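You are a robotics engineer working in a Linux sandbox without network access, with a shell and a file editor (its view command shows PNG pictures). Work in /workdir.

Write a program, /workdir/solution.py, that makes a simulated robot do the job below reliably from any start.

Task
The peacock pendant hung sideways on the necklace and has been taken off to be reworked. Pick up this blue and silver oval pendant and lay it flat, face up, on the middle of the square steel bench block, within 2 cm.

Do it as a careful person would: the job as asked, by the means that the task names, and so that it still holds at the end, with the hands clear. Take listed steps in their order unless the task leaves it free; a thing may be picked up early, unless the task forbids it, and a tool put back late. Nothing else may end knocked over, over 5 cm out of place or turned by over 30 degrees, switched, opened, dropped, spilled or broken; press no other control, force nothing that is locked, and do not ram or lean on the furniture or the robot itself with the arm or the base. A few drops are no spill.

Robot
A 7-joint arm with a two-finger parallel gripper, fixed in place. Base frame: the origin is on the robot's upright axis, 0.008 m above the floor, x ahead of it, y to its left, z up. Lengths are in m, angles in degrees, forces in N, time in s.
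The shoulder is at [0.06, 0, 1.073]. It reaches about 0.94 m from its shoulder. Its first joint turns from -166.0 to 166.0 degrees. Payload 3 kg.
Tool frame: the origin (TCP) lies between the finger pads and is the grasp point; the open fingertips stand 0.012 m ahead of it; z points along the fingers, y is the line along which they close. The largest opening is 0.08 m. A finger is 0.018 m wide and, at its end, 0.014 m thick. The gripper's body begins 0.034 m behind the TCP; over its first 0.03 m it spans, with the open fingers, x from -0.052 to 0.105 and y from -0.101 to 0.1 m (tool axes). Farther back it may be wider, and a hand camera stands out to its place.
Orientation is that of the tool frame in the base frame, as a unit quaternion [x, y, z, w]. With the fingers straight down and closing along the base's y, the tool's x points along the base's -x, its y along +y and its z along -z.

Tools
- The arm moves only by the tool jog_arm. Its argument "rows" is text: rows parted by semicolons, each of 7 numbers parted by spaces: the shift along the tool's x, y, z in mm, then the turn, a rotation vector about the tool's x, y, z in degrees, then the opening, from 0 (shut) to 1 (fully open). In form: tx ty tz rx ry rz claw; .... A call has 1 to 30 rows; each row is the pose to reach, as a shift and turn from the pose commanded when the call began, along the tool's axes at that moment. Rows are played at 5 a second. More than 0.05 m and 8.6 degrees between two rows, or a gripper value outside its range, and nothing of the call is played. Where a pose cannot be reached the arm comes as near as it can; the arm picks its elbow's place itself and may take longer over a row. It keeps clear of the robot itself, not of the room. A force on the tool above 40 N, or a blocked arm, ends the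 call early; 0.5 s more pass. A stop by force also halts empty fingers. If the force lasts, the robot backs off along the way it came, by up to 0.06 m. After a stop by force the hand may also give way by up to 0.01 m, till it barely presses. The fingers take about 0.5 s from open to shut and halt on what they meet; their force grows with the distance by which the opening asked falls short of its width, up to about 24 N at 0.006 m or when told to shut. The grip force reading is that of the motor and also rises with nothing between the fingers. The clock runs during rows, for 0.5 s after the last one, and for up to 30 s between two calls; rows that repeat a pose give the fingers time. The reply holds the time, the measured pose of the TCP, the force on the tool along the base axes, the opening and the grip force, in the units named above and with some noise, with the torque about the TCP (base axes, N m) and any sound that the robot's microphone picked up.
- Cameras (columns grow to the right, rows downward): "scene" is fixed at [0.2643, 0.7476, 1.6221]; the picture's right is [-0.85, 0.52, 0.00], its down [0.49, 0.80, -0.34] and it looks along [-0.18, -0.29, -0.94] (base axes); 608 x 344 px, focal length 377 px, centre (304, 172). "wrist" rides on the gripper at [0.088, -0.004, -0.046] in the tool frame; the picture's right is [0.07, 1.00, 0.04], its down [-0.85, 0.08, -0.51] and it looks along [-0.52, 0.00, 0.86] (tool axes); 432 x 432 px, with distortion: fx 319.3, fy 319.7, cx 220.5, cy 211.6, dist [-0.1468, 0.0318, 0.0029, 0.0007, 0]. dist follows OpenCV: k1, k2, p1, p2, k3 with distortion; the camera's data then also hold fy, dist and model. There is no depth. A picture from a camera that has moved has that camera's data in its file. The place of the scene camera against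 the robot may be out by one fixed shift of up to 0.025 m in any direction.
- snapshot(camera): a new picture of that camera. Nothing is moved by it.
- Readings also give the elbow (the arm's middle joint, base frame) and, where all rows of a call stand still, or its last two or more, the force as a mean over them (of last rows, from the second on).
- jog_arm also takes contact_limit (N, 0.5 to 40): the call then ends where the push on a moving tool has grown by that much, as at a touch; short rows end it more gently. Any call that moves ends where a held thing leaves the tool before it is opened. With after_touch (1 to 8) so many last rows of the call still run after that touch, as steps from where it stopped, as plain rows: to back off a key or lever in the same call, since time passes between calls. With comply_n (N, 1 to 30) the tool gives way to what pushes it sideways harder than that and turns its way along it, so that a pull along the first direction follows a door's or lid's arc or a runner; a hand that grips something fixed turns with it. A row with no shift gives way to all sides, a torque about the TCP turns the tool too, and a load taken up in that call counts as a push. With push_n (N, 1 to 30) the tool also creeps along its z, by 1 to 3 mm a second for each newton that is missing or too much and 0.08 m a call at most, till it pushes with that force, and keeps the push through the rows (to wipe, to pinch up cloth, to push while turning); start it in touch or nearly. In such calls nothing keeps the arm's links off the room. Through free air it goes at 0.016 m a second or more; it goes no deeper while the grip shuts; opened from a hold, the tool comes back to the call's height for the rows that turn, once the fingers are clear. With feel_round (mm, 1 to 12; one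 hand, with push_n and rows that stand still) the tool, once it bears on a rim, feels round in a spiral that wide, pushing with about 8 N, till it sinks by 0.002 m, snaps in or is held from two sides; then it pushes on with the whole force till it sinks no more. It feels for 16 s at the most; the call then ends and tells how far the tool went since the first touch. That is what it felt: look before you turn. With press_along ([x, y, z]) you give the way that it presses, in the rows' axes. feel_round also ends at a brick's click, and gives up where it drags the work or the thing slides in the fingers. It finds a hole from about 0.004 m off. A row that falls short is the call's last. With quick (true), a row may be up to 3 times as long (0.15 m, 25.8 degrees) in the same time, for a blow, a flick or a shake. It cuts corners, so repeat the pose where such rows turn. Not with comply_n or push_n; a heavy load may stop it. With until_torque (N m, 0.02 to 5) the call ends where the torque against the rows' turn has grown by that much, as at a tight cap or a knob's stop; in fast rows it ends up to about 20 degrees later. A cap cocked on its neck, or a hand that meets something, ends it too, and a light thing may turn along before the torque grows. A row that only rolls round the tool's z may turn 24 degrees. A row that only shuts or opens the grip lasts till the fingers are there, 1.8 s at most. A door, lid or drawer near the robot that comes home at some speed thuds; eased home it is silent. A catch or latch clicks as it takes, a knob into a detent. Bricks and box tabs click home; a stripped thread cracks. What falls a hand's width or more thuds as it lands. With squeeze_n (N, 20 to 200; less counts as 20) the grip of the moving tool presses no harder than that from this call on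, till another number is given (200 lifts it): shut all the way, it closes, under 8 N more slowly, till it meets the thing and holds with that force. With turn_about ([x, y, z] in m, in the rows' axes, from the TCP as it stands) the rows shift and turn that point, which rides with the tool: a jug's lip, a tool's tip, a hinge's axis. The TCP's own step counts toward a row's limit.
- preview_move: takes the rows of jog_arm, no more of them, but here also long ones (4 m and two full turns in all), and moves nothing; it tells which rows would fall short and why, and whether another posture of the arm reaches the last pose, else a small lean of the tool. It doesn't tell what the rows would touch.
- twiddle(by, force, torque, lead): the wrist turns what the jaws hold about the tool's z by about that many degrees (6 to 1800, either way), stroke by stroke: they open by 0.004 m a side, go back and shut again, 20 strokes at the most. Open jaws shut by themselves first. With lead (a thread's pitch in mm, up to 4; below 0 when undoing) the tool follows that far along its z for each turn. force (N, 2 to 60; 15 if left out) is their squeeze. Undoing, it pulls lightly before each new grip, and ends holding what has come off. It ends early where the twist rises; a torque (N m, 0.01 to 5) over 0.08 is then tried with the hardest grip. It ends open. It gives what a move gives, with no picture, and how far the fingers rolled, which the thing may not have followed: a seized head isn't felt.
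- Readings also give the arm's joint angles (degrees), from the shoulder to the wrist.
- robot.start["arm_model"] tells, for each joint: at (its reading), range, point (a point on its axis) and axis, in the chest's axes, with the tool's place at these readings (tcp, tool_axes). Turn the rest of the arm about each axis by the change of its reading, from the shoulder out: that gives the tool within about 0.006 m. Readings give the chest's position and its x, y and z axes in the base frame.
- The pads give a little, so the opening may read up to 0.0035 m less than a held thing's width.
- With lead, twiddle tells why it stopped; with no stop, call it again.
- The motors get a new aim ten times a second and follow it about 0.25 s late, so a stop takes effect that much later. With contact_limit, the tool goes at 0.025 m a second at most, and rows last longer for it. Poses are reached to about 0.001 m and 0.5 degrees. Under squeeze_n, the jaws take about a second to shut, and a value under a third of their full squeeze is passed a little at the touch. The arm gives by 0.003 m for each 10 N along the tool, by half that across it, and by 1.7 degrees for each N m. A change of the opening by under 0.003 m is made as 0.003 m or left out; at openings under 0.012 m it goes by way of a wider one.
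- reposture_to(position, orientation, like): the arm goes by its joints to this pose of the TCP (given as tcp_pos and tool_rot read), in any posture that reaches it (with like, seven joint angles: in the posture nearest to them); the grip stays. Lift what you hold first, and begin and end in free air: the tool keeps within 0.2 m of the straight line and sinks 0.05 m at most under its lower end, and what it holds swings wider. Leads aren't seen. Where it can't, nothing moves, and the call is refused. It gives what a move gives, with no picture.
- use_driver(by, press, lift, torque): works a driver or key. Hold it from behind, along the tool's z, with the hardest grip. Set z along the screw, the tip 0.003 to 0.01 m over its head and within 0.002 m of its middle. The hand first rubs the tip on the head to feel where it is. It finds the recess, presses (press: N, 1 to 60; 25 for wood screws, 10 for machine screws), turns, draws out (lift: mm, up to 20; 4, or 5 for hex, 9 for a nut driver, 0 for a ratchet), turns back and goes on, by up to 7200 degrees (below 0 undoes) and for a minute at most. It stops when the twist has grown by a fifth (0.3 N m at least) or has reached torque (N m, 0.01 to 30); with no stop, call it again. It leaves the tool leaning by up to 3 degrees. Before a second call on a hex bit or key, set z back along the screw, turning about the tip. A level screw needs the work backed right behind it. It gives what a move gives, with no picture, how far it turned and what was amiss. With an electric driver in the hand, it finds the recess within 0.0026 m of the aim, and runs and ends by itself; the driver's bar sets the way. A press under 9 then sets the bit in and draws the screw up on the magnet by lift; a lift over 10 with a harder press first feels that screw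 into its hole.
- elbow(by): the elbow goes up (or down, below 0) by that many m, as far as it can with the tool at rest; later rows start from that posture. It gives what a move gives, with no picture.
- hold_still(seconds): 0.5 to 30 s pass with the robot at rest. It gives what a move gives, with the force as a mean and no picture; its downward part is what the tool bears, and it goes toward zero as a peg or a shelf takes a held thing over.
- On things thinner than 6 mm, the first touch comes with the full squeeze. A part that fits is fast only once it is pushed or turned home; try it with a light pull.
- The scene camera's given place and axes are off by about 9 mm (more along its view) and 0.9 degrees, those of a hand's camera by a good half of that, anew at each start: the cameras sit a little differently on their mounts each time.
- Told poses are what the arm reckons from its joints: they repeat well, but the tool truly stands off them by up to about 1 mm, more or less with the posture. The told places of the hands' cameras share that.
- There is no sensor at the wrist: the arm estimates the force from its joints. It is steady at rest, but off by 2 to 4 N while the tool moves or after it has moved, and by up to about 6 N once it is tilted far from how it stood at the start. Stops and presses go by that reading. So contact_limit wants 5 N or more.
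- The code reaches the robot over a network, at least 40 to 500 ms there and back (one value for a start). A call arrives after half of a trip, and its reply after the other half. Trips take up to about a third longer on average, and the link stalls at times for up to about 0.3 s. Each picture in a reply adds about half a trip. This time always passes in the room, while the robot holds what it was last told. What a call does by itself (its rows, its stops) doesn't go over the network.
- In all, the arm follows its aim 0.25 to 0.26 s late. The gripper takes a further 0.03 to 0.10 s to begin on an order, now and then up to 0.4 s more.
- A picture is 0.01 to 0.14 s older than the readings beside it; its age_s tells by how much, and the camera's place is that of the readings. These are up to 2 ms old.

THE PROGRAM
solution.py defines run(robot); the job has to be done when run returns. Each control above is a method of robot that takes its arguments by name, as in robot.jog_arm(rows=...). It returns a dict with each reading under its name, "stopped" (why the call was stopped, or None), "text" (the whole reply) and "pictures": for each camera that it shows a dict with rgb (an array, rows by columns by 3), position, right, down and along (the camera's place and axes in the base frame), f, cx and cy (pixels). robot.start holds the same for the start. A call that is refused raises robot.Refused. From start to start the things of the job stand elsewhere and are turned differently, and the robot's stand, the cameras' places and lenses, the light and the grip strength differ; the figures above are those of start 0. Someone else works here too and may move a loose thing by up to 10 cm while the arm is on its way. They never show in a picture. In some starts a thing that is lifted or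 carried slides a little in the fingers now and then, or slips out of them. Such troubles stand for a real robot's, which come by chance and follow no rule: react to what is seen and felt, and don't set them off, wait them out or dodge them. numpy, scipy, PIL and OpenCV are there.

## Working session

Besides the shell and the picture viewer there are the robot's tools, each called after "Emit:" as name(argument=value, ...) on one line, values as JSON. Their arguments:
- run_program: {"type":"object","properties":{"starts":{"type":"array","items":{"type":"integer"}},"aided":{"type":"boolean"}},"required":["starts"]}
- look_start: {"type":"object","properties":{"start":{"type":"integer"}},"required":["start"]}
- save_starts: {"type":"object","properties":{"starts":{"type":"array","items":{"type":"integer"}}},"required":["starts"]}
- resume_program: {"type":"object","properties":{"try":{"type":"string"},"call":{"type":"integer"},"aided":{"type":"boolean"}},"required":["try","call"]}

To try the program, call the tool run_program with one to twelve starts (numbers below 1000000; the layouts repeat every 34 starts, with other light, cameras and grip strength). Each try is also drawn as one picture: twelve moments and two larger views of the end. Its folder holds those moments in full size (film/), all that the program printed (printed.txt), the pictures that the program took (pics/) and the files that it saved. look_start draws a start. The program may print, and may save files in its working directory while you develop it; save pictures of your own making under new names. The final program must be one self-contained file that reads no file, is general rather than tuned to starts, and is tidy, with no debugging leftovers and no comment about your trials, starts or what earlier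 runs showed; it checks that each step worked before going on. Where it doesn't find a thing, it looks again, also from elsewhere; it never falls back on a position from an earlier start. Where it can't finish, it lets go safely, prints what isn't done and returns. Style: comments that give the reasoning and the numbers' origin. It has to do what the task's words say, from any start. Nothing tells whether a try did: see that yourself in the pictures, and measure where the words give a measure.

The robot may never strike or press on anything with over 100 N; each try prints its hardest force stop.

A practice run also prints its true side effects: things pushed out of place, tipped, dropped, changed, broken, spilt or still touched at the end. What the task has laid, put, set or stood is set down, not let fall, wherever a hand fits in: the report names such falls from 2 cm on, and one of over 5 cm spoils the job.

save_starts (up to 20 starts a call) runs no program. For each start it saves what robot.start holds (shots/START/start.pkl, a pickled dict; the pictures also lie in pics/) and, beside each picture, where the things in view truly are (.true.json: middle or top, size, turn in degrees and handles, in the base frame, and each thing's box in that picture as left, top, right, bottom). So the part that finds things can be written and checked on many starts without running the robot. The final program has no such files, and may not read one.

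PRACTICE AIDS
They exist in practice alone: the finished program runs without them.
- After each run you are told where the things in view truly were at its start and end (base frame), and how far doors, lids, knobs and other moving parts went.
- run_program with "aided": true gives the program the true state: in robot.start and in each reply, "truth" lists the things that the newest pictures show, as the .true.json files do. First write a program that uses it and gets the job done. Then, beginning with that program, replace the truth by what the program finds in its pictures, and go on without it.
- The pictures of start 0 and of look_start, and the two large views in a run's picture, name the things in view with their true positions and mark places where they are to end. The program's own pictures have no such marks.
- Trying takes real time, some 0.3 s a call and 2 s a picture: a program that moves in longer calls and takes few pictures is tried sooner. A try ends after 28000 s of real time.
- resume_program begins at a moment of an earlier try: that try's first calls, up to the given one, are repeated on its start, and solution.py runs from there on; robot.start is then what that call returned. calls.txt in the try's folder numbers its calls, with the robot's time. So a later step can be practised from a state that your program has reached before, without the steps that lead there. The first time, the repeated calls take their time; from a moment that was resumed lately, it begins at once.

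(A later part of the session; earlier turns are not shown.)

View /tmp/m0.png

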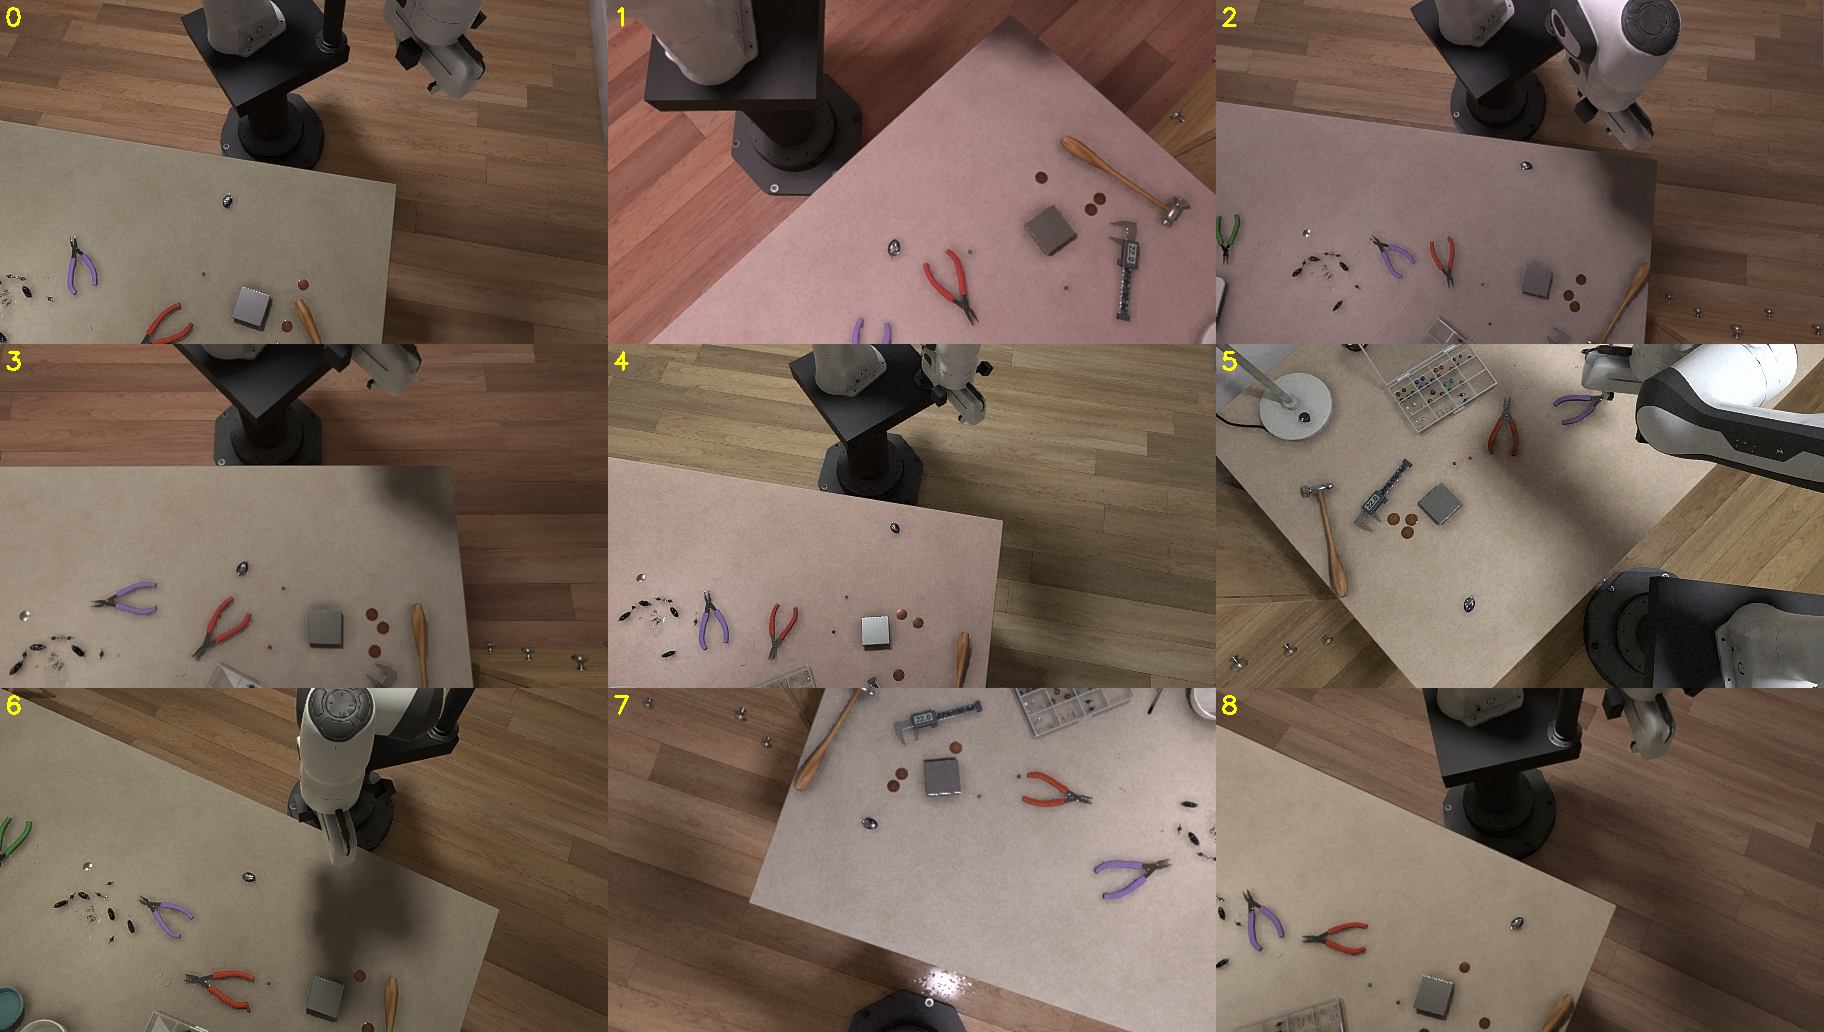

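View /tmp/m9.png

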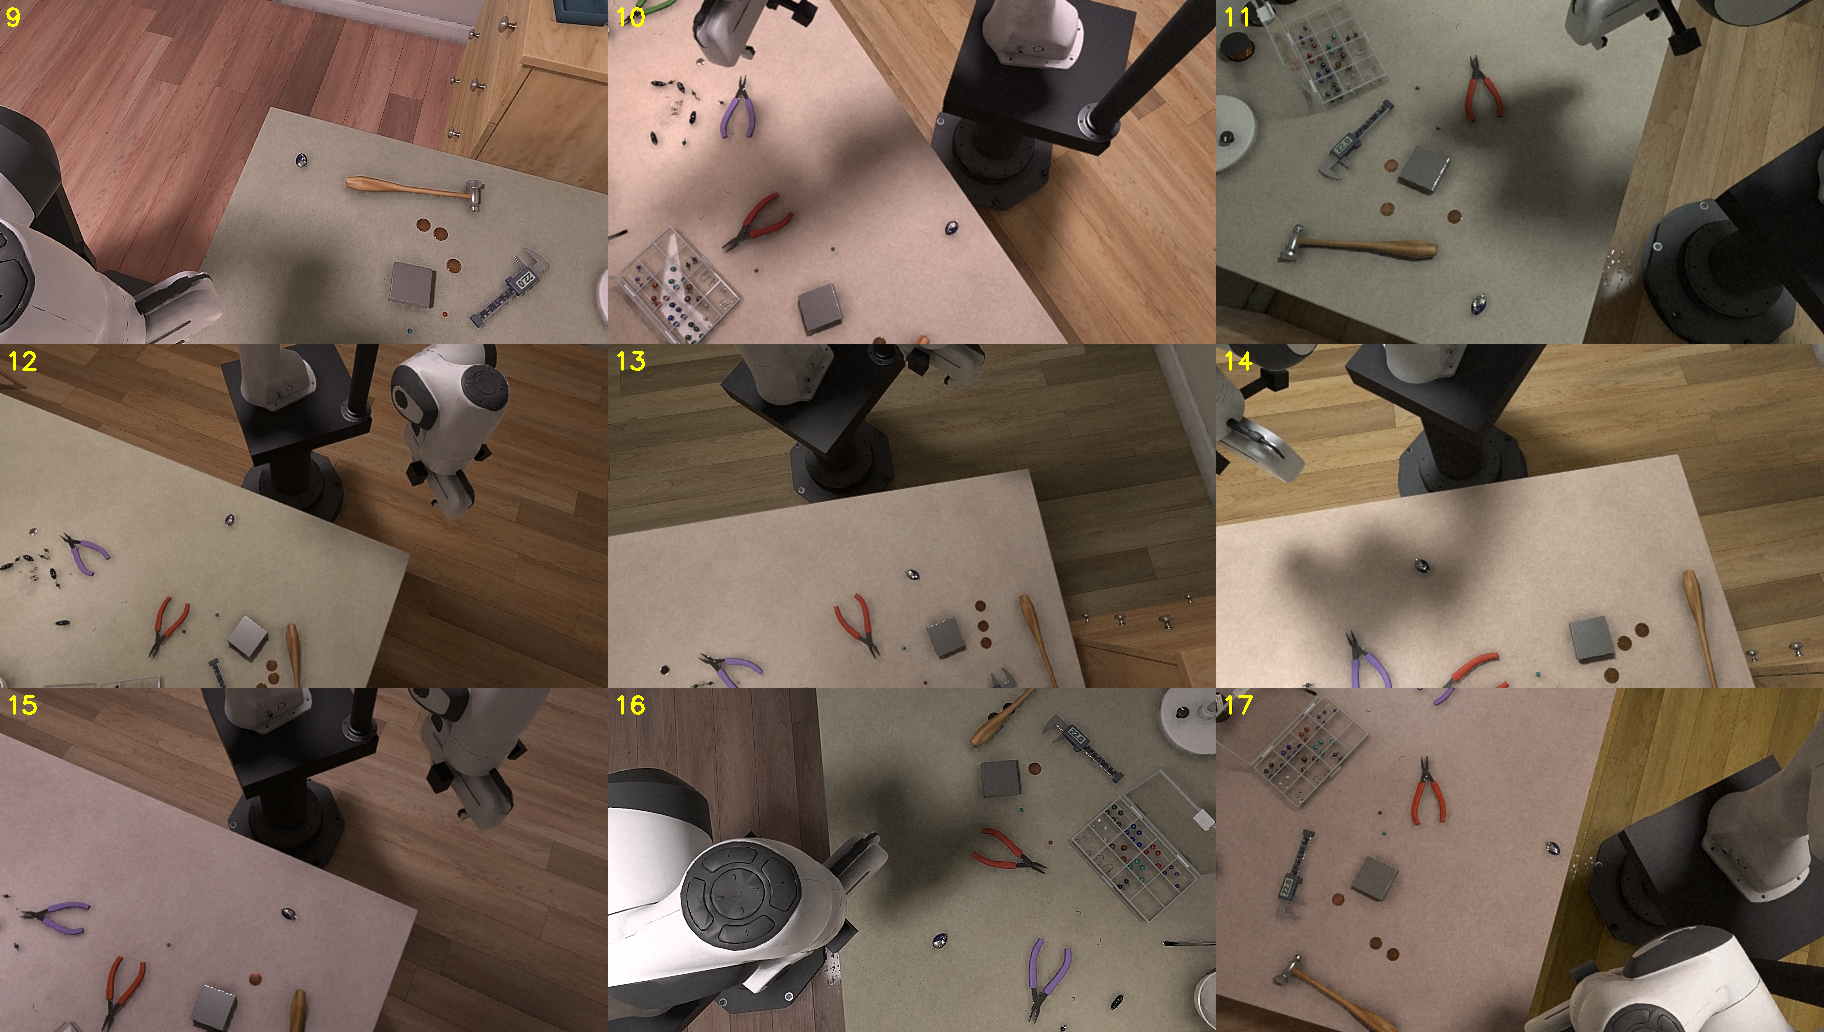

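```bash
cd /workdir; cat > crops.py <<'E'
import pickle,json,numpy as np,cv2
def proj(p,X):
    d=np.array(X)-p['position']; z=d@p['along']
    return p['cx']+p['f']*(d@p['right'])/z,p['cy']+p['f']*(d@p['down'])/z
W=np.zeros((160*8,160*10,3),np.uint8)
for i in range(40):
    s=pickle.load(open(f'shots/{i}/start.pkl','rb'))
    t=json.load(open(f'shots/{i}/pics/000_scene.true.json'))
    p=s['pictures']['scene']
    for k,(x,r) in enumerate(zip(t['things'][:2],(16,40))):
        u,v=proj(p,x.get('centre',x.get('top')))
        c=cv2.getRectSubPix(p['rgb'],(2*r,2*r),(u,v))
        c=cv2.resize(c,(160,160),interpolation=cv2.INTER_CUBIC)
        cv2.putText(c,str(i),(2,14),0,0.5,(255,255,0),1)
        W[(i//10+4*k)*160:(i//10+4*k)*160+160,i%10*160:i%10*160+160]=c
cv2.imwrite('/tmp/c.png',W[...,::-1])
E
python crops.py
```

```text
(no output)
```

View /tmp/c.png

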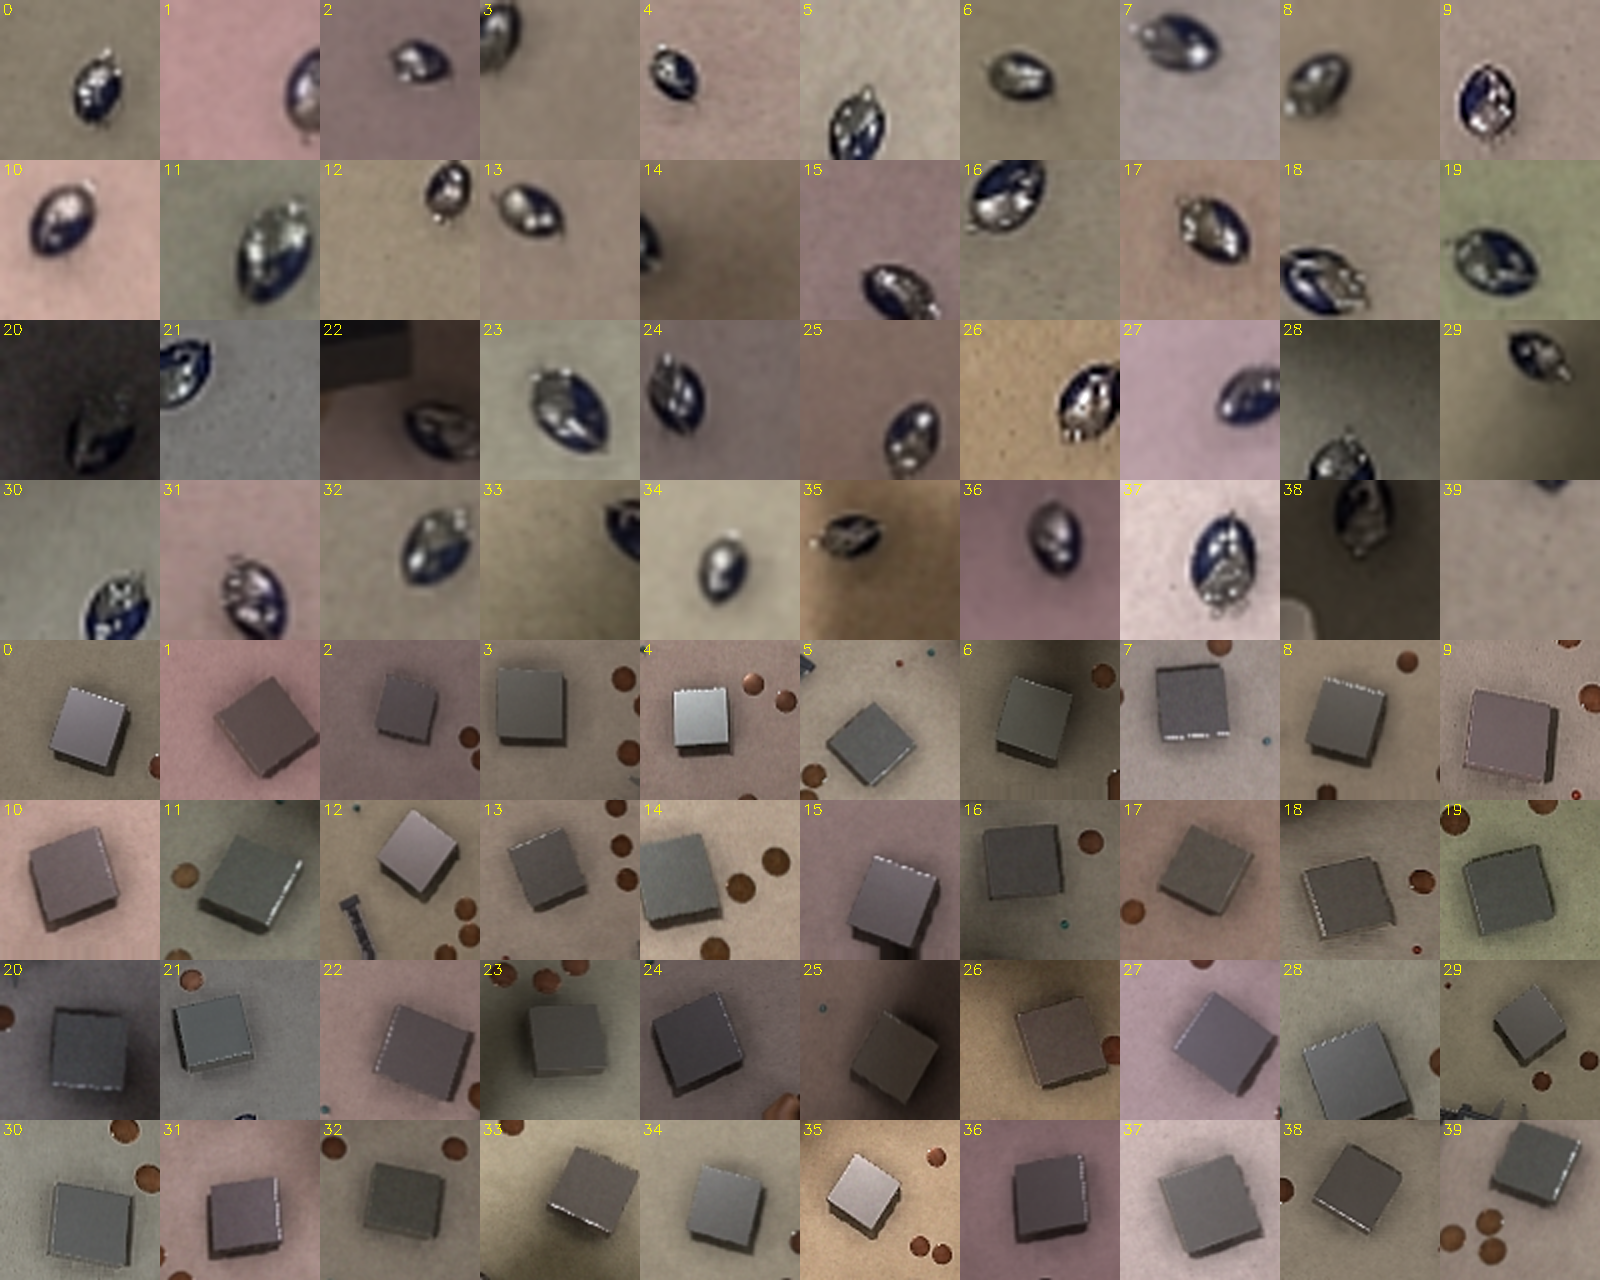

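```bash
cd /workdir; mkdir -p dev; cat > dev/aided1.py <<'E'
import numpy as np, pickle
from scipy.spatial.transform import Rotation as Rot
def down(yaw, tilt=0):
    return Rot.from_euler('z',yaw,degrees=True)*Rot.from_quat([0,1,0,0])*Rot.from_euler('y',tilt,degrees=True)
class Arm:
    def __init__(s,robot):
        s.r=robot; s.last=robot.start; s.claw=1.0; s.log=[]
    @property
    def pos(s): return np.array(s.last['tcp_pos'])
    @property
    def rot(s): return Rot.from_quat(s.last['tool_rot'])
    def go(s,p,R=None,claw=None,step=0.04,**kw):
        R=s.rot if R is None else R
        if claw is not None: s.claw=claw
        d=s.rot.inv().apply(np.array(p)-s.pos); w=(s.rot.inv()*R).as_rotvec(degrees=True)
        n=int(max(1,np.ceil(np.linalg.norm(d)/step),np.ceil(np.linalg.norm(w)/8)))
        rows=';'.join(' '.join('%.2f'%v for v in [*(d*1000*k/n),*(w*k/n),s.claw]) for k in list(range(1,n+1))+[n])
        s.last=s.r.jog_arm(rows=rows,**kw)
        print('go',np.round(p,4),kw,'->',s.last['text'].replace('\n',' | ')[:700],list(s.last['pictures']))
        return s.last
    def snap(s,tag,cam='wrist'):
        r=s.r.snapshot(camera=cam); s.log.append((tag,r)); return r
def run(robot):
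    a=Arm(robot)
    T={t['name']:t for t in robot.start['truth']} if isinstance(robot.start['truth'],list) else robot.start['truth']
    print(robot.start['truth'])
    P=np.array(T['peacock pendant']['centre']); B=np.array(T['bench block face']['top']); yaw=T['peacock pendant']['yaw']+90
    th=np.degrees(np.arctan2(P[1],P[0]-0.06))
    psi=th+45+((yaw-th-45+90)%180-90)
    a.go([P[0],P[1],P[2]+0.2],down(th)); r=a.snap('p200'); print(r['text'],r.keys())
    a.go(P+[0,0,0.1],down(psi)); a.snap('p100')
    a.go(P+[0,0,0.04],down(psi),claw=0.6); a.snap('p40')
    a.go(P+[0,0,0.015],down(psi)); a.snap('p15')
    a.go(P+[0,0,-0.003],down(psi),contact_limit=6,step=0.003); a.snap('touch')
    a.go(a.pos+[0,0,0.0015],down(psi)); 
    a.go(a.pos,down(psi),claw=0,squeeze_n=20); a.snap('grip')
    z0=a.pos[2]-(P[2]-0.0055)
    a.go(a.pos+[0,0,0.05],down(psi)); a.snap('lift')
    a.go(B+[0,0,0.06],down(psi)); a.snap('overblock')
    a.go(B+[0,0,z0+0.005],down(psi))
    a.go(B+[0,0,z0-0.005],down(psi),contact_limit=6,step=0.003); a.snap('set')
    a.go(a.pos,down(psi),claw=0.55); a.snap('open')
    a.go(B+[0,0,0.1],down(psi)); a.snap('after')
    a.go(B+[0,0,0.25],down(60)); a.snap('after2'); a.snap('scene','scene')
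    pickle.dump(a.log,open('log.pkl','wb'))
E
cp dev/aided1.py solution.py
```

```text
(no output)
```

Emit:
run_program(starts=[0], aided=true)

```text
start 0: the program ran to its end; ended at 29 s after 27 calls; force stops 0; side effects: none; picture: runs/003_start0/film.png
truly, at the start (base frame, m): peacock pendant middle [0.299, 0.437, 0.757], turned 134.0 degrees; bench block face top [0.362, 0.672, 0.771], turned -54.0 degrees
truly, at the end (base frame, m): bench block face top [0.366, 0.668, 0.771], turned -54.0 degrees; steel bench block middle [0.366, 0.668, 0.761], turned -48.0 degrees; copper disc middle [0.318, 0.745, 0.752], turned -41.0 degrees; copper disc middle [0.357, 0.774, 0.752], turned 10.0 degrees; copper disc middle [0.246, 0.691, 0.752], turned -66.0 degrees; turquoise bead middle [0.421, 0.558, 0.756], turned 60.0 degrees; carnelian bead middle [0.537, 0.691, 0.756], turned 3.0 degrees; flat-nose pliers handle middle [0.538, 0.637, 0.756], turned to -0.0 degrees (shut 17.0, open 0.0); digital caliper middle [0.463, 0.826, 0.756], turned -81.0 degrees; flat-nose pliers middle [0.559, 0.606, 0.756], turned 21.0 degrees; caliper slide middle [0.471, 0.856, 0.758], slid to 0.022 (shut 0.0, open 0.1); stone bead link middle [0.587, 0.745, 0.76], turned -82.0 degrees; chasing hammer middle [0.282, 0.836, 0.764], turned 86.0 degrees; stone bead link middle [0.603, 0.745, 0.76], turned -107.0 degrees; bead box catch middle [0.699, 0.766, 0.91], turned to -0.0 degrees (shut 0.0, open 30.0); turquoise bead middle [0.626, 0.759, 0.761], turned 2.0 degrees
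truly, parts that move: flat-nose pliers handle turns from 17 (shut) to 0 (open) degrees: -0 at the start, -0 to -0 on the way, -0 at the end; chain-nose pliers handle turns from 17 (shut) to 0 (open) degrees: -0 at the start, -0 to -0 on the way, -0 at the end; caliper slide slides from 0 (shut) to 100 (open) mm: 22 at the start, 22 to 22 on the way, 22 at the end; bead box catch turns from 0 (shut) to 30 (open) degrees: -0 at the start, -0 to -0 on the way, -0 at the end
  0.7899] {} -> time: 20.2 | tcp_pos: [0.3623, 0.6718, 0.7901] | tool_rot: [-0.375, 0.927, 0.001, -0.001] | ft_force: [-0.6, -0.4, 3.1] | wrist_torque: [0.28, -0.07, -0.01] | gripper_width: 0.0007 | gripper_force: 0.2 | joint angles: [66.0, 54.7, -0.3, 76.6, 0.5, 48.7, 21.3] | elbow: [0.1849, 0.279, 1.1881] | joints allow a turn about the tool's z of: [110.0, -250.0] | chest position: [-0.0, -0.0001, 1.0729] | chest axes: [[1.0, 0.0, 0.0], [0.0, 1.0, 0.0], [0.0, 0.0, 1.0]] []
go [0.362  0.672  0.7799] {'contact_limit': 6} -> time: 22.0 | tcp_pos: [0.3618, 0.6727, 0.7826] | tool_rot: [-0.375, 0.927, 0.001, -0.001] | ft_force: [0.2, -2.5, 6.4] | wrist_torque: [0.19, 0.31, 0.01] | gripper_width: 0.0007 | gripper_force: 0.7 | joint angles: [67.2, 55.7, -1.9, 75.9, 2.2, 48.3, 20.6] | elbow: [0.1819, 0.283, 1.183] | joints allow a turn about the tool's z of: [110.0, -250.0] | chest position: [-0.0001, -0.0002, 1.0729] | chest axes: [[1.0, 0.0, 0.0001], [0.0, 1.0, 0.0002], [-0.0001, -0.0002, 1.0]] []
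go [0.3618 0.6727 0.7826] {} -> time: 24.1 | tcp_pos: [0.3619, 0.6726, 0.7827] | tool_rot: [-0.376, 0.927, 0.0, 0.003] | ft_force: [-0.6, 0.8, 4.2] | wrist_torque: [0.24, 0.1, -0.01] | gripper_width: 0.0441 | gripper_force: 0.3 | joint angles: [67.4, 55.6, -2.0, 76.1, 2.0, 48.1, 20.8] | elbow: [0.1811, 0.2829, 1.1828] | joints allow a turn about the tool's z of: [110.0, -250.0] | chest position: [-0.0001, -0.0002, 1.0729] | chest axes: [[1.0, 0.0, 0.0001], [0.0, 1.0, 0.0001], [-0.0001, -0.0001, 1.0]] []
go [0.362 0.672 0.871] {} -> time: 26.1 | tcp_pos: [0.3619, 0.6721, 0.8684] | tool_rot: [-0.376, 0.927, -0.003, -0.001] | ft_force: [-1.4, -2.4, -1.0] | wrist_torque: [0.32, 0.02, 0.08] | gripper_width: 0.0437 | gripper_force: 0.1 | joint angles: [67.2, 47.1, -1.8, 77.7, 1.4, 55.5, 21.0] | elbow: [0.1741, 0.264, 1.2271] | joints allow a turn about the tool's z of: [110.0, -250.0] | chest position: [-0.0, -0.0001, 1.0729] | chest axes: [[1.0, 0.0, 0.0], [0.0, 1.0, 0.0], [0.0, 0.0, 1.0]] []
go [0.362 0.672 1.021] {} -> time: 28.4 | tcp_pos: [0.3626, 0.6713, 1.021] | tool_rot: [-0.499, 0.866, 0.002, 0.001] | ft_force: [-0.6, 0.1, 1.1] | wrist_torque: [0.15, 0.12, 0.11] | gripper_width: 0.0437 | gripper_force: 0.1 | joint angles: [64.4, 37.4, 1.9, 71.4, -1.0, 71.0, 6.3] | elbow: [0.169, 0.2332, 1.2741] | joints allow a turn about the tool's z of: [120.0, -230.0] | chest position: [-0.0, -0.0001, 1.0729] | chest axes: [[1.0, 0.0, 0.0], [0.0, 1.0, 0.0], [0.0, 0.0, 1.0]] []
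```

```bash
cd /workdir; ls runs/003_start0 runs/003_start0/*/; cut -c1-300 runs/003_start0/printed.txt | head -30; cat runs/003_start0/calls.txt | cut -c1-150
```

```text
runs/003_start0:
calls.txt
film
film.png
log.pkl
pics
printed.txt
solution.py

runs/003_start0/film/:
00_0s.png
01_5s.png
02_5s.png
03_11s.png
04_11s.png
05_18s.png
06_18s.png
07_24s.png
08_24s.png
09_29s.png
10_29s.png
11_29s.png

runs/003_start0/pics/:
000_scene.json
000_scene.png
000_wrist.json
000_wrist.png
002_wrist.json
002_wrist.png
005_wrist.json
005_wrist.png
007_wrist.json
007_wrist.png
009_wrist.json
009_wrist.png
012_wrist.json
012_wrist.png
015_wrist.json
015_wrist.png
017_wrist.json
017_wrist.png
020_wrist.json
020_wrist.png
023_wrist.json
023_wrist.png
026_wrist.json
026_wrist.png
028_wrist.json
028_wrist.png
030_wrist.json
030_wrist.png
031_scene.json
031_scene.png
[{'name': 'peacock pendant', 'centre': [0.299, 0.437, 0.757], 'size': [0.022, 0.038, 0.011], 'yaw': 134.0, 'tilt': 0, 'foot_top_z': [0.752, 0.763]}, {'name': 'bench block face', 'top': [0.362, 0.672, 0.771], 'size': [0.056, 0.056], 'yaw': -54.0}]
go [0.299 0.437 0.957] {} -> time: 3.2 | tcp_pos: [0.2991, 0.4367, 0.9571] | tool_rot: [-0.508, 0.861, 0.0, -0.001] | ft_force: [0.9, -0.6, -0.4] | wrist_torque: [0.14, 0.19, -0.13] | gripper_width: 0.0801 | gripper_force: 0.0 | joint angles: [61.1, 0.9, 0.2, 135.9, 0.1, 43.3, 0.1] | elbow: [0.1019,
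taken dict_keys(['stopped', 'text', 'taken', 'truth', 'pictures'])
go [0.299 0.437 0.857] {} -> time: 5.2 | tcp_pos: [0.2988, 0.4377, 0.8572] | tool_rot: [-0.376, 0.927, 0.002, -0.001] | ft_force: [-0.5, -0.4, 0.7] | wrist_torque: [0.25, 0.02, -0.01] | gripper_width: 0.0801 | gripper_force: 0.0 | joint angles: [65.9, 13.4, -4.3, 137.9, 2.4, 28.7, 15.5] | elbow: [0.
go [0.299 0.437 0.797] {} -> time: 7.0 | tcp_pos: [0.2993, 0.4364, 0.7968] | tool_rot: [-0.376, 0.927, -0.002, 0.002] | ft_force: [-1.4, -0.6, 0.7] | wrist_torque: [0.04, -0.2, -0.08] | gripper_width: 0.0479 | gripper_force: 0.0 | joint angles: [65.0, 22.4, -3.3, 136.9, 2.6, 20.7, 15.4] | elbow: [0.
go [0.299 0.437 0.772] {} -> time: 8.6 | tcp_pos: [0.2999, 0.437, 0.7722] | tool_rot: [-0.376, 0.927, 0.001, 0.0] | ft_force: [-0.9, -2.1, 1.5] | wrist_torque: [0.28, 0.03, -0.05] | gripper_width: 0.0479 | gripper_force: 0.2 | joint angles: [63.8, 26.4, -2.1, 135.8, 3.4, 17.9, 14.6] | elbow: [0.1569
go [0.299 0.437 0.754] {'contact_limit': 6} -> time: 10.9 | tcp_pos: [0.2991, 0.4375, 0.7639] | tool_rot: [-0.376, 0.927, 0.0, -0.001] | ft_force: [-0.6, -3.1, 2.0] | wrist_torque: [0.52, 0.03, 0.09] | gripper_width: 0.0479 | gripper_force: 0.0 | joint angles: [63.8, 27.7, -1.9, 135.4, 3.5, 17.0, 14
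go [0.2991 0.4375 0.7654] {} -> time: 12.6 | tcp_pos: [0.2986, 0.4377, 0.7654] | tool_rot: [-0.372, 0.928, -0.001, 0.002] | ft_force: [1.1, -1.8, 0.5] | wrist_torque: [0.25, 0.23, -0.07] | gripper_width: 0.0479 | gripper_force: 0.1 | joint angles: [64.4, 27.5, -2.4, 135.4, 3.2, 17.1, 15.4] | elbow: 
go [0.2986 0.4377 0.7654] {'squeeze_n': 20} -> time: 13.8 | tcp_pos: [0.299, 0.4375, 0.7654] | tool_rot: [-0.375, 0.927, 0.001, -0.001] | ft_force: [-0.2, -2.5, -0.9] | wrist_torque: [0.32, 0.05, -0.11] | gripper_width: 0.0164 | gripper_force: 0.1 | joint angles: [63.7, 27.5, -1.9, 135.4, 3.5, 17.1,
go [0.299  0.4375 0.8154] {} -> time: 15.6 | tcp_pos: [0.2989, 0.4374, 0.8151] | tool_rot: [-0.376, 0.927, 0.002, -0.001] | ft_force: [0.4, -1.2, -0.4] | wrist_torque: [0.12, 0.01, -0.07] | gripper_width: 0.0007 | gripper_force: 0.0 | joint angles: [64.0, 19.6, -2.4, 137.3, 2.5, 23.1, 15.3] | elbow:
go [0.362 0.672 0.831] {} -> time: 18.4 | tcp_pos: [0.3624, 0.6715, 0.8305] | tool_rot: [-0.371, 0.928, -0.003, 0.002] | ft_force: [0.8, -2.6, 1.3] | wrist_torque: [0.23, 0.12, -0.05] | gripper_width: 0.0007 | gripper_force: 0.0 | joint angles: [66.5, 50.4, -0.9, 77.9, 0.4, 51.8, 22.0] | elbow: [0.1
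go [0.362  0.672  0.7899] {} -> time: 20.2 | tcp_pos: [0.3623, 0.6718, 0.7901] | tool_rot: [-0.375, 0.927, 0.001, -0.001] | ft_force: [-0.6, -0.4, 3.1] | wrist_torque: [0.28, -0.07, -0.01] | gripper_width: 0.0007 | gripper_force: 0.2 | joint angles: [66.0, 54.7, -0.3, 76.6, 0.5, 48.7, 21.3] | elbow:
go [0.362  0.672  0.7799] {'contact_limit': 6} -> time: 22.0 | tcp_pos: [0.3618, 0.6727, 0.7826] | tool_rot: [-0.375, 0.927, 0.001, -0.001] | ft_force: [0.2, -2.5, 6.4] | wrist_torque: [0.19, 0.31, 0.01] | gripper_width: 0.0007 | gripper_force: 0.7 | joint angles: [67.2, 55.7, -1.9, 75.9, 2.2, 48.3,
go [0.3618 0.6727 0.7826] {} -> time: 24.1 | tcp_pos: [0.3619, 0.6726, 0.7827] | tool_rot: [-0.376, 0.927, 0.0, 0.003] | ft_force: [-0.6, 0.8, 4.2] | wrist_torque: [0.24, 0.1, -0.01] | gripper_width: 0.0441 | gripper_force: 0.3 | joint angles: [67.4, 55.6, -2.0, 76.1, 2.0, 48.1, 20.8] | elbow: [0.18
go [0.362 0.672 0.871] {} -> time: 26.1 | tcp_pos: [0.3619, 0.6721, 0.8684] | tool_rot: [-0.376, 0.927, -0.003, -0.001] | ft_force: [-1.4, -2.4, -1.0] | wrist_torque: [0.32, 0.02, 0.08] | gripper_width: 0.0437 | gripper_force: 0.1 | joint angles: [67.2, 47.1, -1.8, 77.7, 1.4, 55.5, 21.0] | elbow: [0
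go [0.362 0.672 1.021] {} -> time: 28.4 | tcp_pos: [0.3626, 0.6713, 1.021] | tool_rot: [-0.499, 0.866, 0.002, 0.001] | ft_force: [-0.6, 0.1, 1.1] | wrist_torque: [0.15, 0.12, 0.11] | gripper_width: 0.0437 | gripper_force: 0.1 | joint angles: [64.4, 37.4, 1.9, 71.4, -1.0, 71.0, 6.3] | elbow: [0.169, 
1 3.2 s jog_arm
2 3.5 s snapshot
3 5.2 s jog_arm
4 5.4 s snapshot
5 7.0 s jog_arm
6 7.2 s snapshot
7 8.6 s jog_arm
8 8.8 s snapshot
9 10.9 s jog_arm
10 11.2 s snapshot
11 12.6 s jog_arm
12 13.8 s jog_arm
13 14.1 s snapshot
14 15.6 s jog_arm
15 15.9 s snapshot
16 18.4 s jog_arm
17 18.7 s snapshot
18 20.2 s jog_arm
19 22.0 s jog_arm
20 22.3 s snapshot
21 24.1 s jog_arm
22 24.4 s snapshot
23 26.1 s jog_arm
24 26.4 s snapshot
25 28.4 s jog_arm
26 28.6 s snapshot
27 29.0 s snapshot
```

View /workdir/runs/003_start0/film.png

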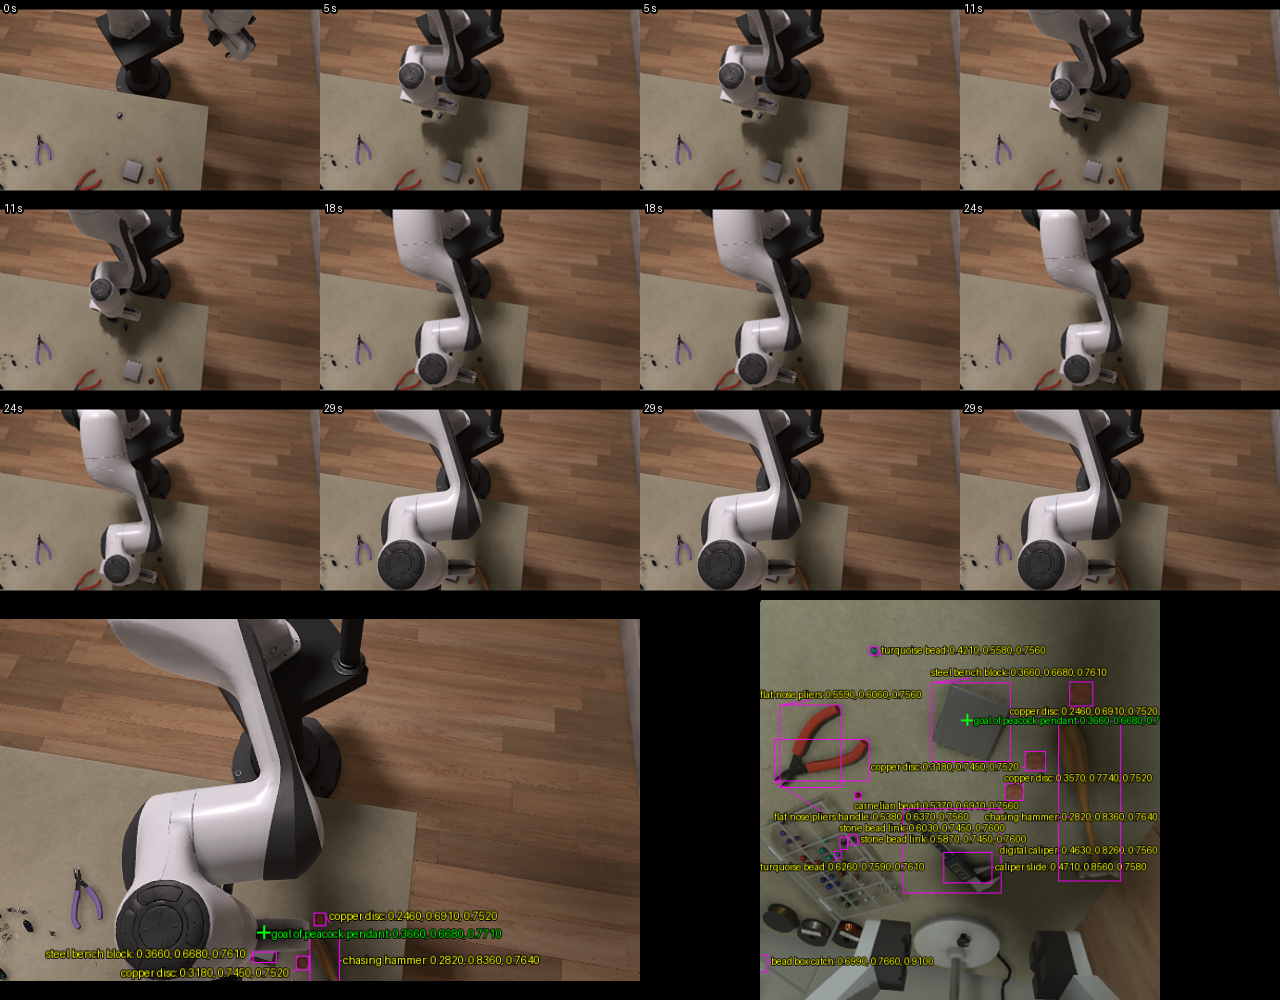

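```bash
cd /workdir; cat > mont.py <<'E'
import sys,cv2,numpy as np,glob,os
def mont(files,out,cols=4,scale=1.0):
    ims=[cv2.imread(f) for f in files]
    h=int(max(i.shape[0] for i in ims)*scale);w=int(max(i.shape[1] for i in ims)*scale)
    W=np.zeros((h*((len(ims)+cols-1)//cols),w*cols,3),np.uint8)
    for j,(f,im) in enumerate(zip(files,ims)):
        im=cv2.resize(im,None,fx=scale,fy=scale,interpolation=cv2.INTER_AREA if scale<1 else cv2.INTER_CUBIC)[:h,:w].copy()
        cv2.putText(im,os.path.basename(f)[:-4],(5,18),0,0.55,(0,255,255),1)
        W[j//cols*h:j//cols*h+im.shape[0],j%cols*w:j%cols*w+im.shape[1]]=im
    cv2.imwrite(out,W)
if __name__=='__main__':
    mont(sys.argv[3:],'/tmp/m.png',int(sys.argv[1]),float(sys.argv[2]))
E
python mont.py 4 1 $(ls runs/003_start0/pics/*wrist.png | tail -12)
```

```text
(no output)
```

View /tmp/m.png

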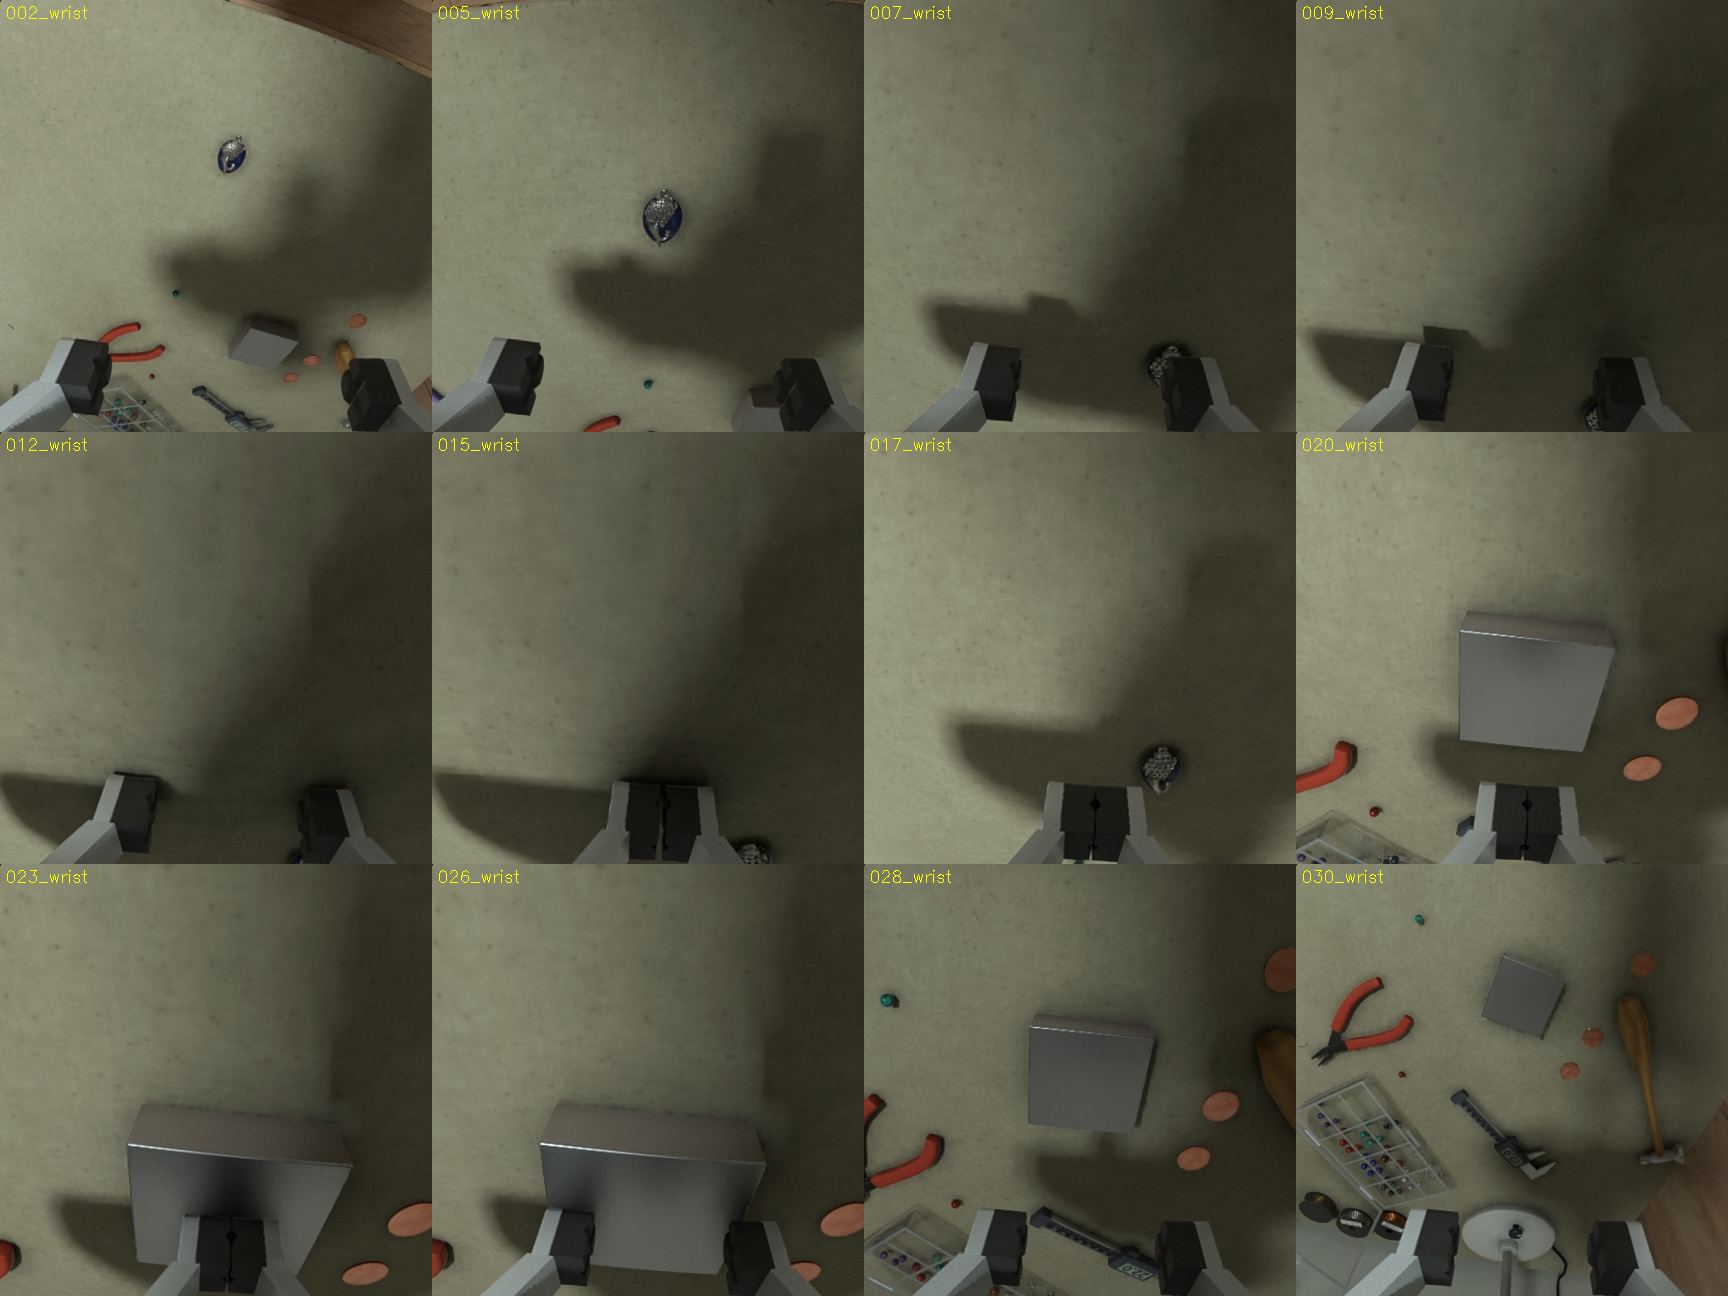

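```bash
cd /workdir; python - <<'E'
import pickle
L=pickle.load(open('runs/003_start0/log.pkl','rb'))
for tag,r in L:
    print(tag,[(t['name'][:8],t.get('centre',t.get('top')),t.get('yaw')) for t in r['truth'] if t['name'][:5] in('peaco','bench','steel')])
print(L[0][1]['taken'], {k:v for k,v in L[0][1]['pictures']['wrist'].items() if k!='rgb'})
import cv2
im=L[1][1]['pictures']['wrist']['rgb'][170:260,185:275]
cv2.imwrite('/tmp/c.png',cv2.resize(im,None,fx=7,fy=7,interpolation=cv2.INTER_CUBIC)[...,::-1])
E
sed -n 2p runs/003_start0/printed.txt; sed -n 7p runs/003_start0/printed.txt
```

```text
p200 [('peacock ', [0.299, 0.437, 0.757], 134.0), ('bench bl', [0.362, 0.672, 0.771], -54.0), ('steel be', [0.362, 0.672, 0.761], -48.0)]
p100 [('peacock ', [0.299, 0.437, 0.757], 134.0), ('bench bl', [0.362, 0.672, 0.771], -54.0), ('steel be', [0.362, 0.672, 0.761], -48.0)]
p40 [('peacock ', [0.305, 0.498, 0.757], 143.0), ('bench bl', [0.362, 0.672, 0.771], -54.0), ('steel be', [0.362, 0.672, 0.761], -48.0)]
p15 [('peacock ', [0.305, 0.498, 0.757], 143.0), ('bench bl', [0.362, 0.672, 0.771], -54.0), ('steel be', [0.362, 0.672, 0.761], -48.0)]
touch [('peacock ', [0.305, 0.498, 0.757], 143.0), ('bench bl', [0.362, 0.672, 0.771], -54.0), ('steel be', [0.362, 0.672, 0.761], -48.0)]
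grip [('peacock ', [0.305, 0.498, 0.757], 143.0), ('bench bl', [0.362, 0.672, 0.771], -54.0), ('steel be', [0.362, 0.672, 0.761], -48.0)]
lift [('peacock ', [0.305, 0.498, 0.757], 143.0), ('bench bl', [0.362, 0.672, 0.771], -54.0), ('steel be', [0.362, 0.672, 0.761], -48.0)]
overblock [('peacock ', [0.305, 0.498, 0.757], 143.0), ('bench bl', [0.362, 0.672, 0.771], -54.0), ('steel be', [0.362, 0.672, 0.761], -48.0)]
set [('peacock ', [0.305, 0.498, 0.757], 143.0), ('bench bl', [0.362, 0.672, 0.771], -54.0), ('steel be', [0.362, 0.672, 0.761], -48.0)]
open [('peacock ', [0.305, 0.498, 0.757], 143.0), ('bench bl', [0.366, 0.668, 0.771], -54.0), ('steel be', [0.366, 0.668, 0.761], -48.0)]
after [('peacock ', [0.305, 0.498, 0.757], 143.0), ('bench bl', [0.366, 0.668, 0.771], -54.0), ('steel be', [0.366, 0.668, 0.761], -48.0)]
after2 [('peacock ', [0.305, 0.498, 0.757], 143.0), ('bench bl', [0.366, 0.668, 0.771], -54.0), ('steel be', [0.366, 0.668, 0.761], -48.0)]
scene [('bench bl', [0.366, 0.668, 0.771], -54.0), ('steel be', [0.366, 0.668, 0.761], -48.0)]
 {'position': array([0.2594, 0.3579, 1.0035]), 'right': array([-0.9062,  0.4214, -0.036 ]), 'down': array([0.3455, 0.7867, 0.5115]), 'along': array([ 0.2439,  0.4511, -0.8586]), 'f': 319.3, 'cx': 220.5, 'cy': 211.6, 'fy': 319.7, 'dist': array([-0.1468,  0.0318,  0.0029,  0.0007,  0.    ]), 'model': 'radial', 'age_s': 0.043}
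go [0.299 0.437 0.957] {} -> time: 3.2 | tcp_pos: [0.2991, 0.4367, 0.9571] | tool_rot: [-0.508, 0.861, 0.0, -0.001] | ft_force: [0.9, -0.6, -0.4] | wrist_torque: [0.14, 0.19, -0.13] | gripper_width: 0.0801 | gripper_force: 0.0 | joint angles: [61.1, 0.9, 0.2, 135.9, 0.1, 43.3, 0.1] | elbow: [0.1019, 0.0768, 1.3879] | joints allow a turn about the tool's z of: [110.0, -200.0] | chest position: [-0.0, -0.0001, 1.0729] | chest axes: [[1.0, 0.0, 0.0], [0.0, 1.0, 0.0], [0.0, 0.0, 1.0]] []
go [0.299 0.437 0.754] {'contact_limit': 6} -> time: 10.9 | tcp_pos: [0.2991, 0.4375, 0.7639] | tool_rot: [-0.376, 0.927, 0.0, -0.001] | ft_force: [-0.6, -3.1, 2.0] | wrist_torque: [0.52, 0.03, 0.09] | gripper_width: 0.0479 | gripper_force: 0.0 | joint angles: [63.8, 27.7, -1.9, 135.4, 3.5, 17.0, 14.6] | elbow: [0.16, 0.1959, 1.314] | joints allow a turn about the tool's z of: [140.0, -270.0] | chest position: [-0.0, -0.0001, 1.0729] | chest axes: [[1.0, 0.0, 0.0], [0.0, 1.0, 0.0], [0.0, 0.0, 1.0]] | stopped in row 6: the force on the tool changed by as much as was asked; the commanded pose now lies on the row's line, as far along as the tool got []
```

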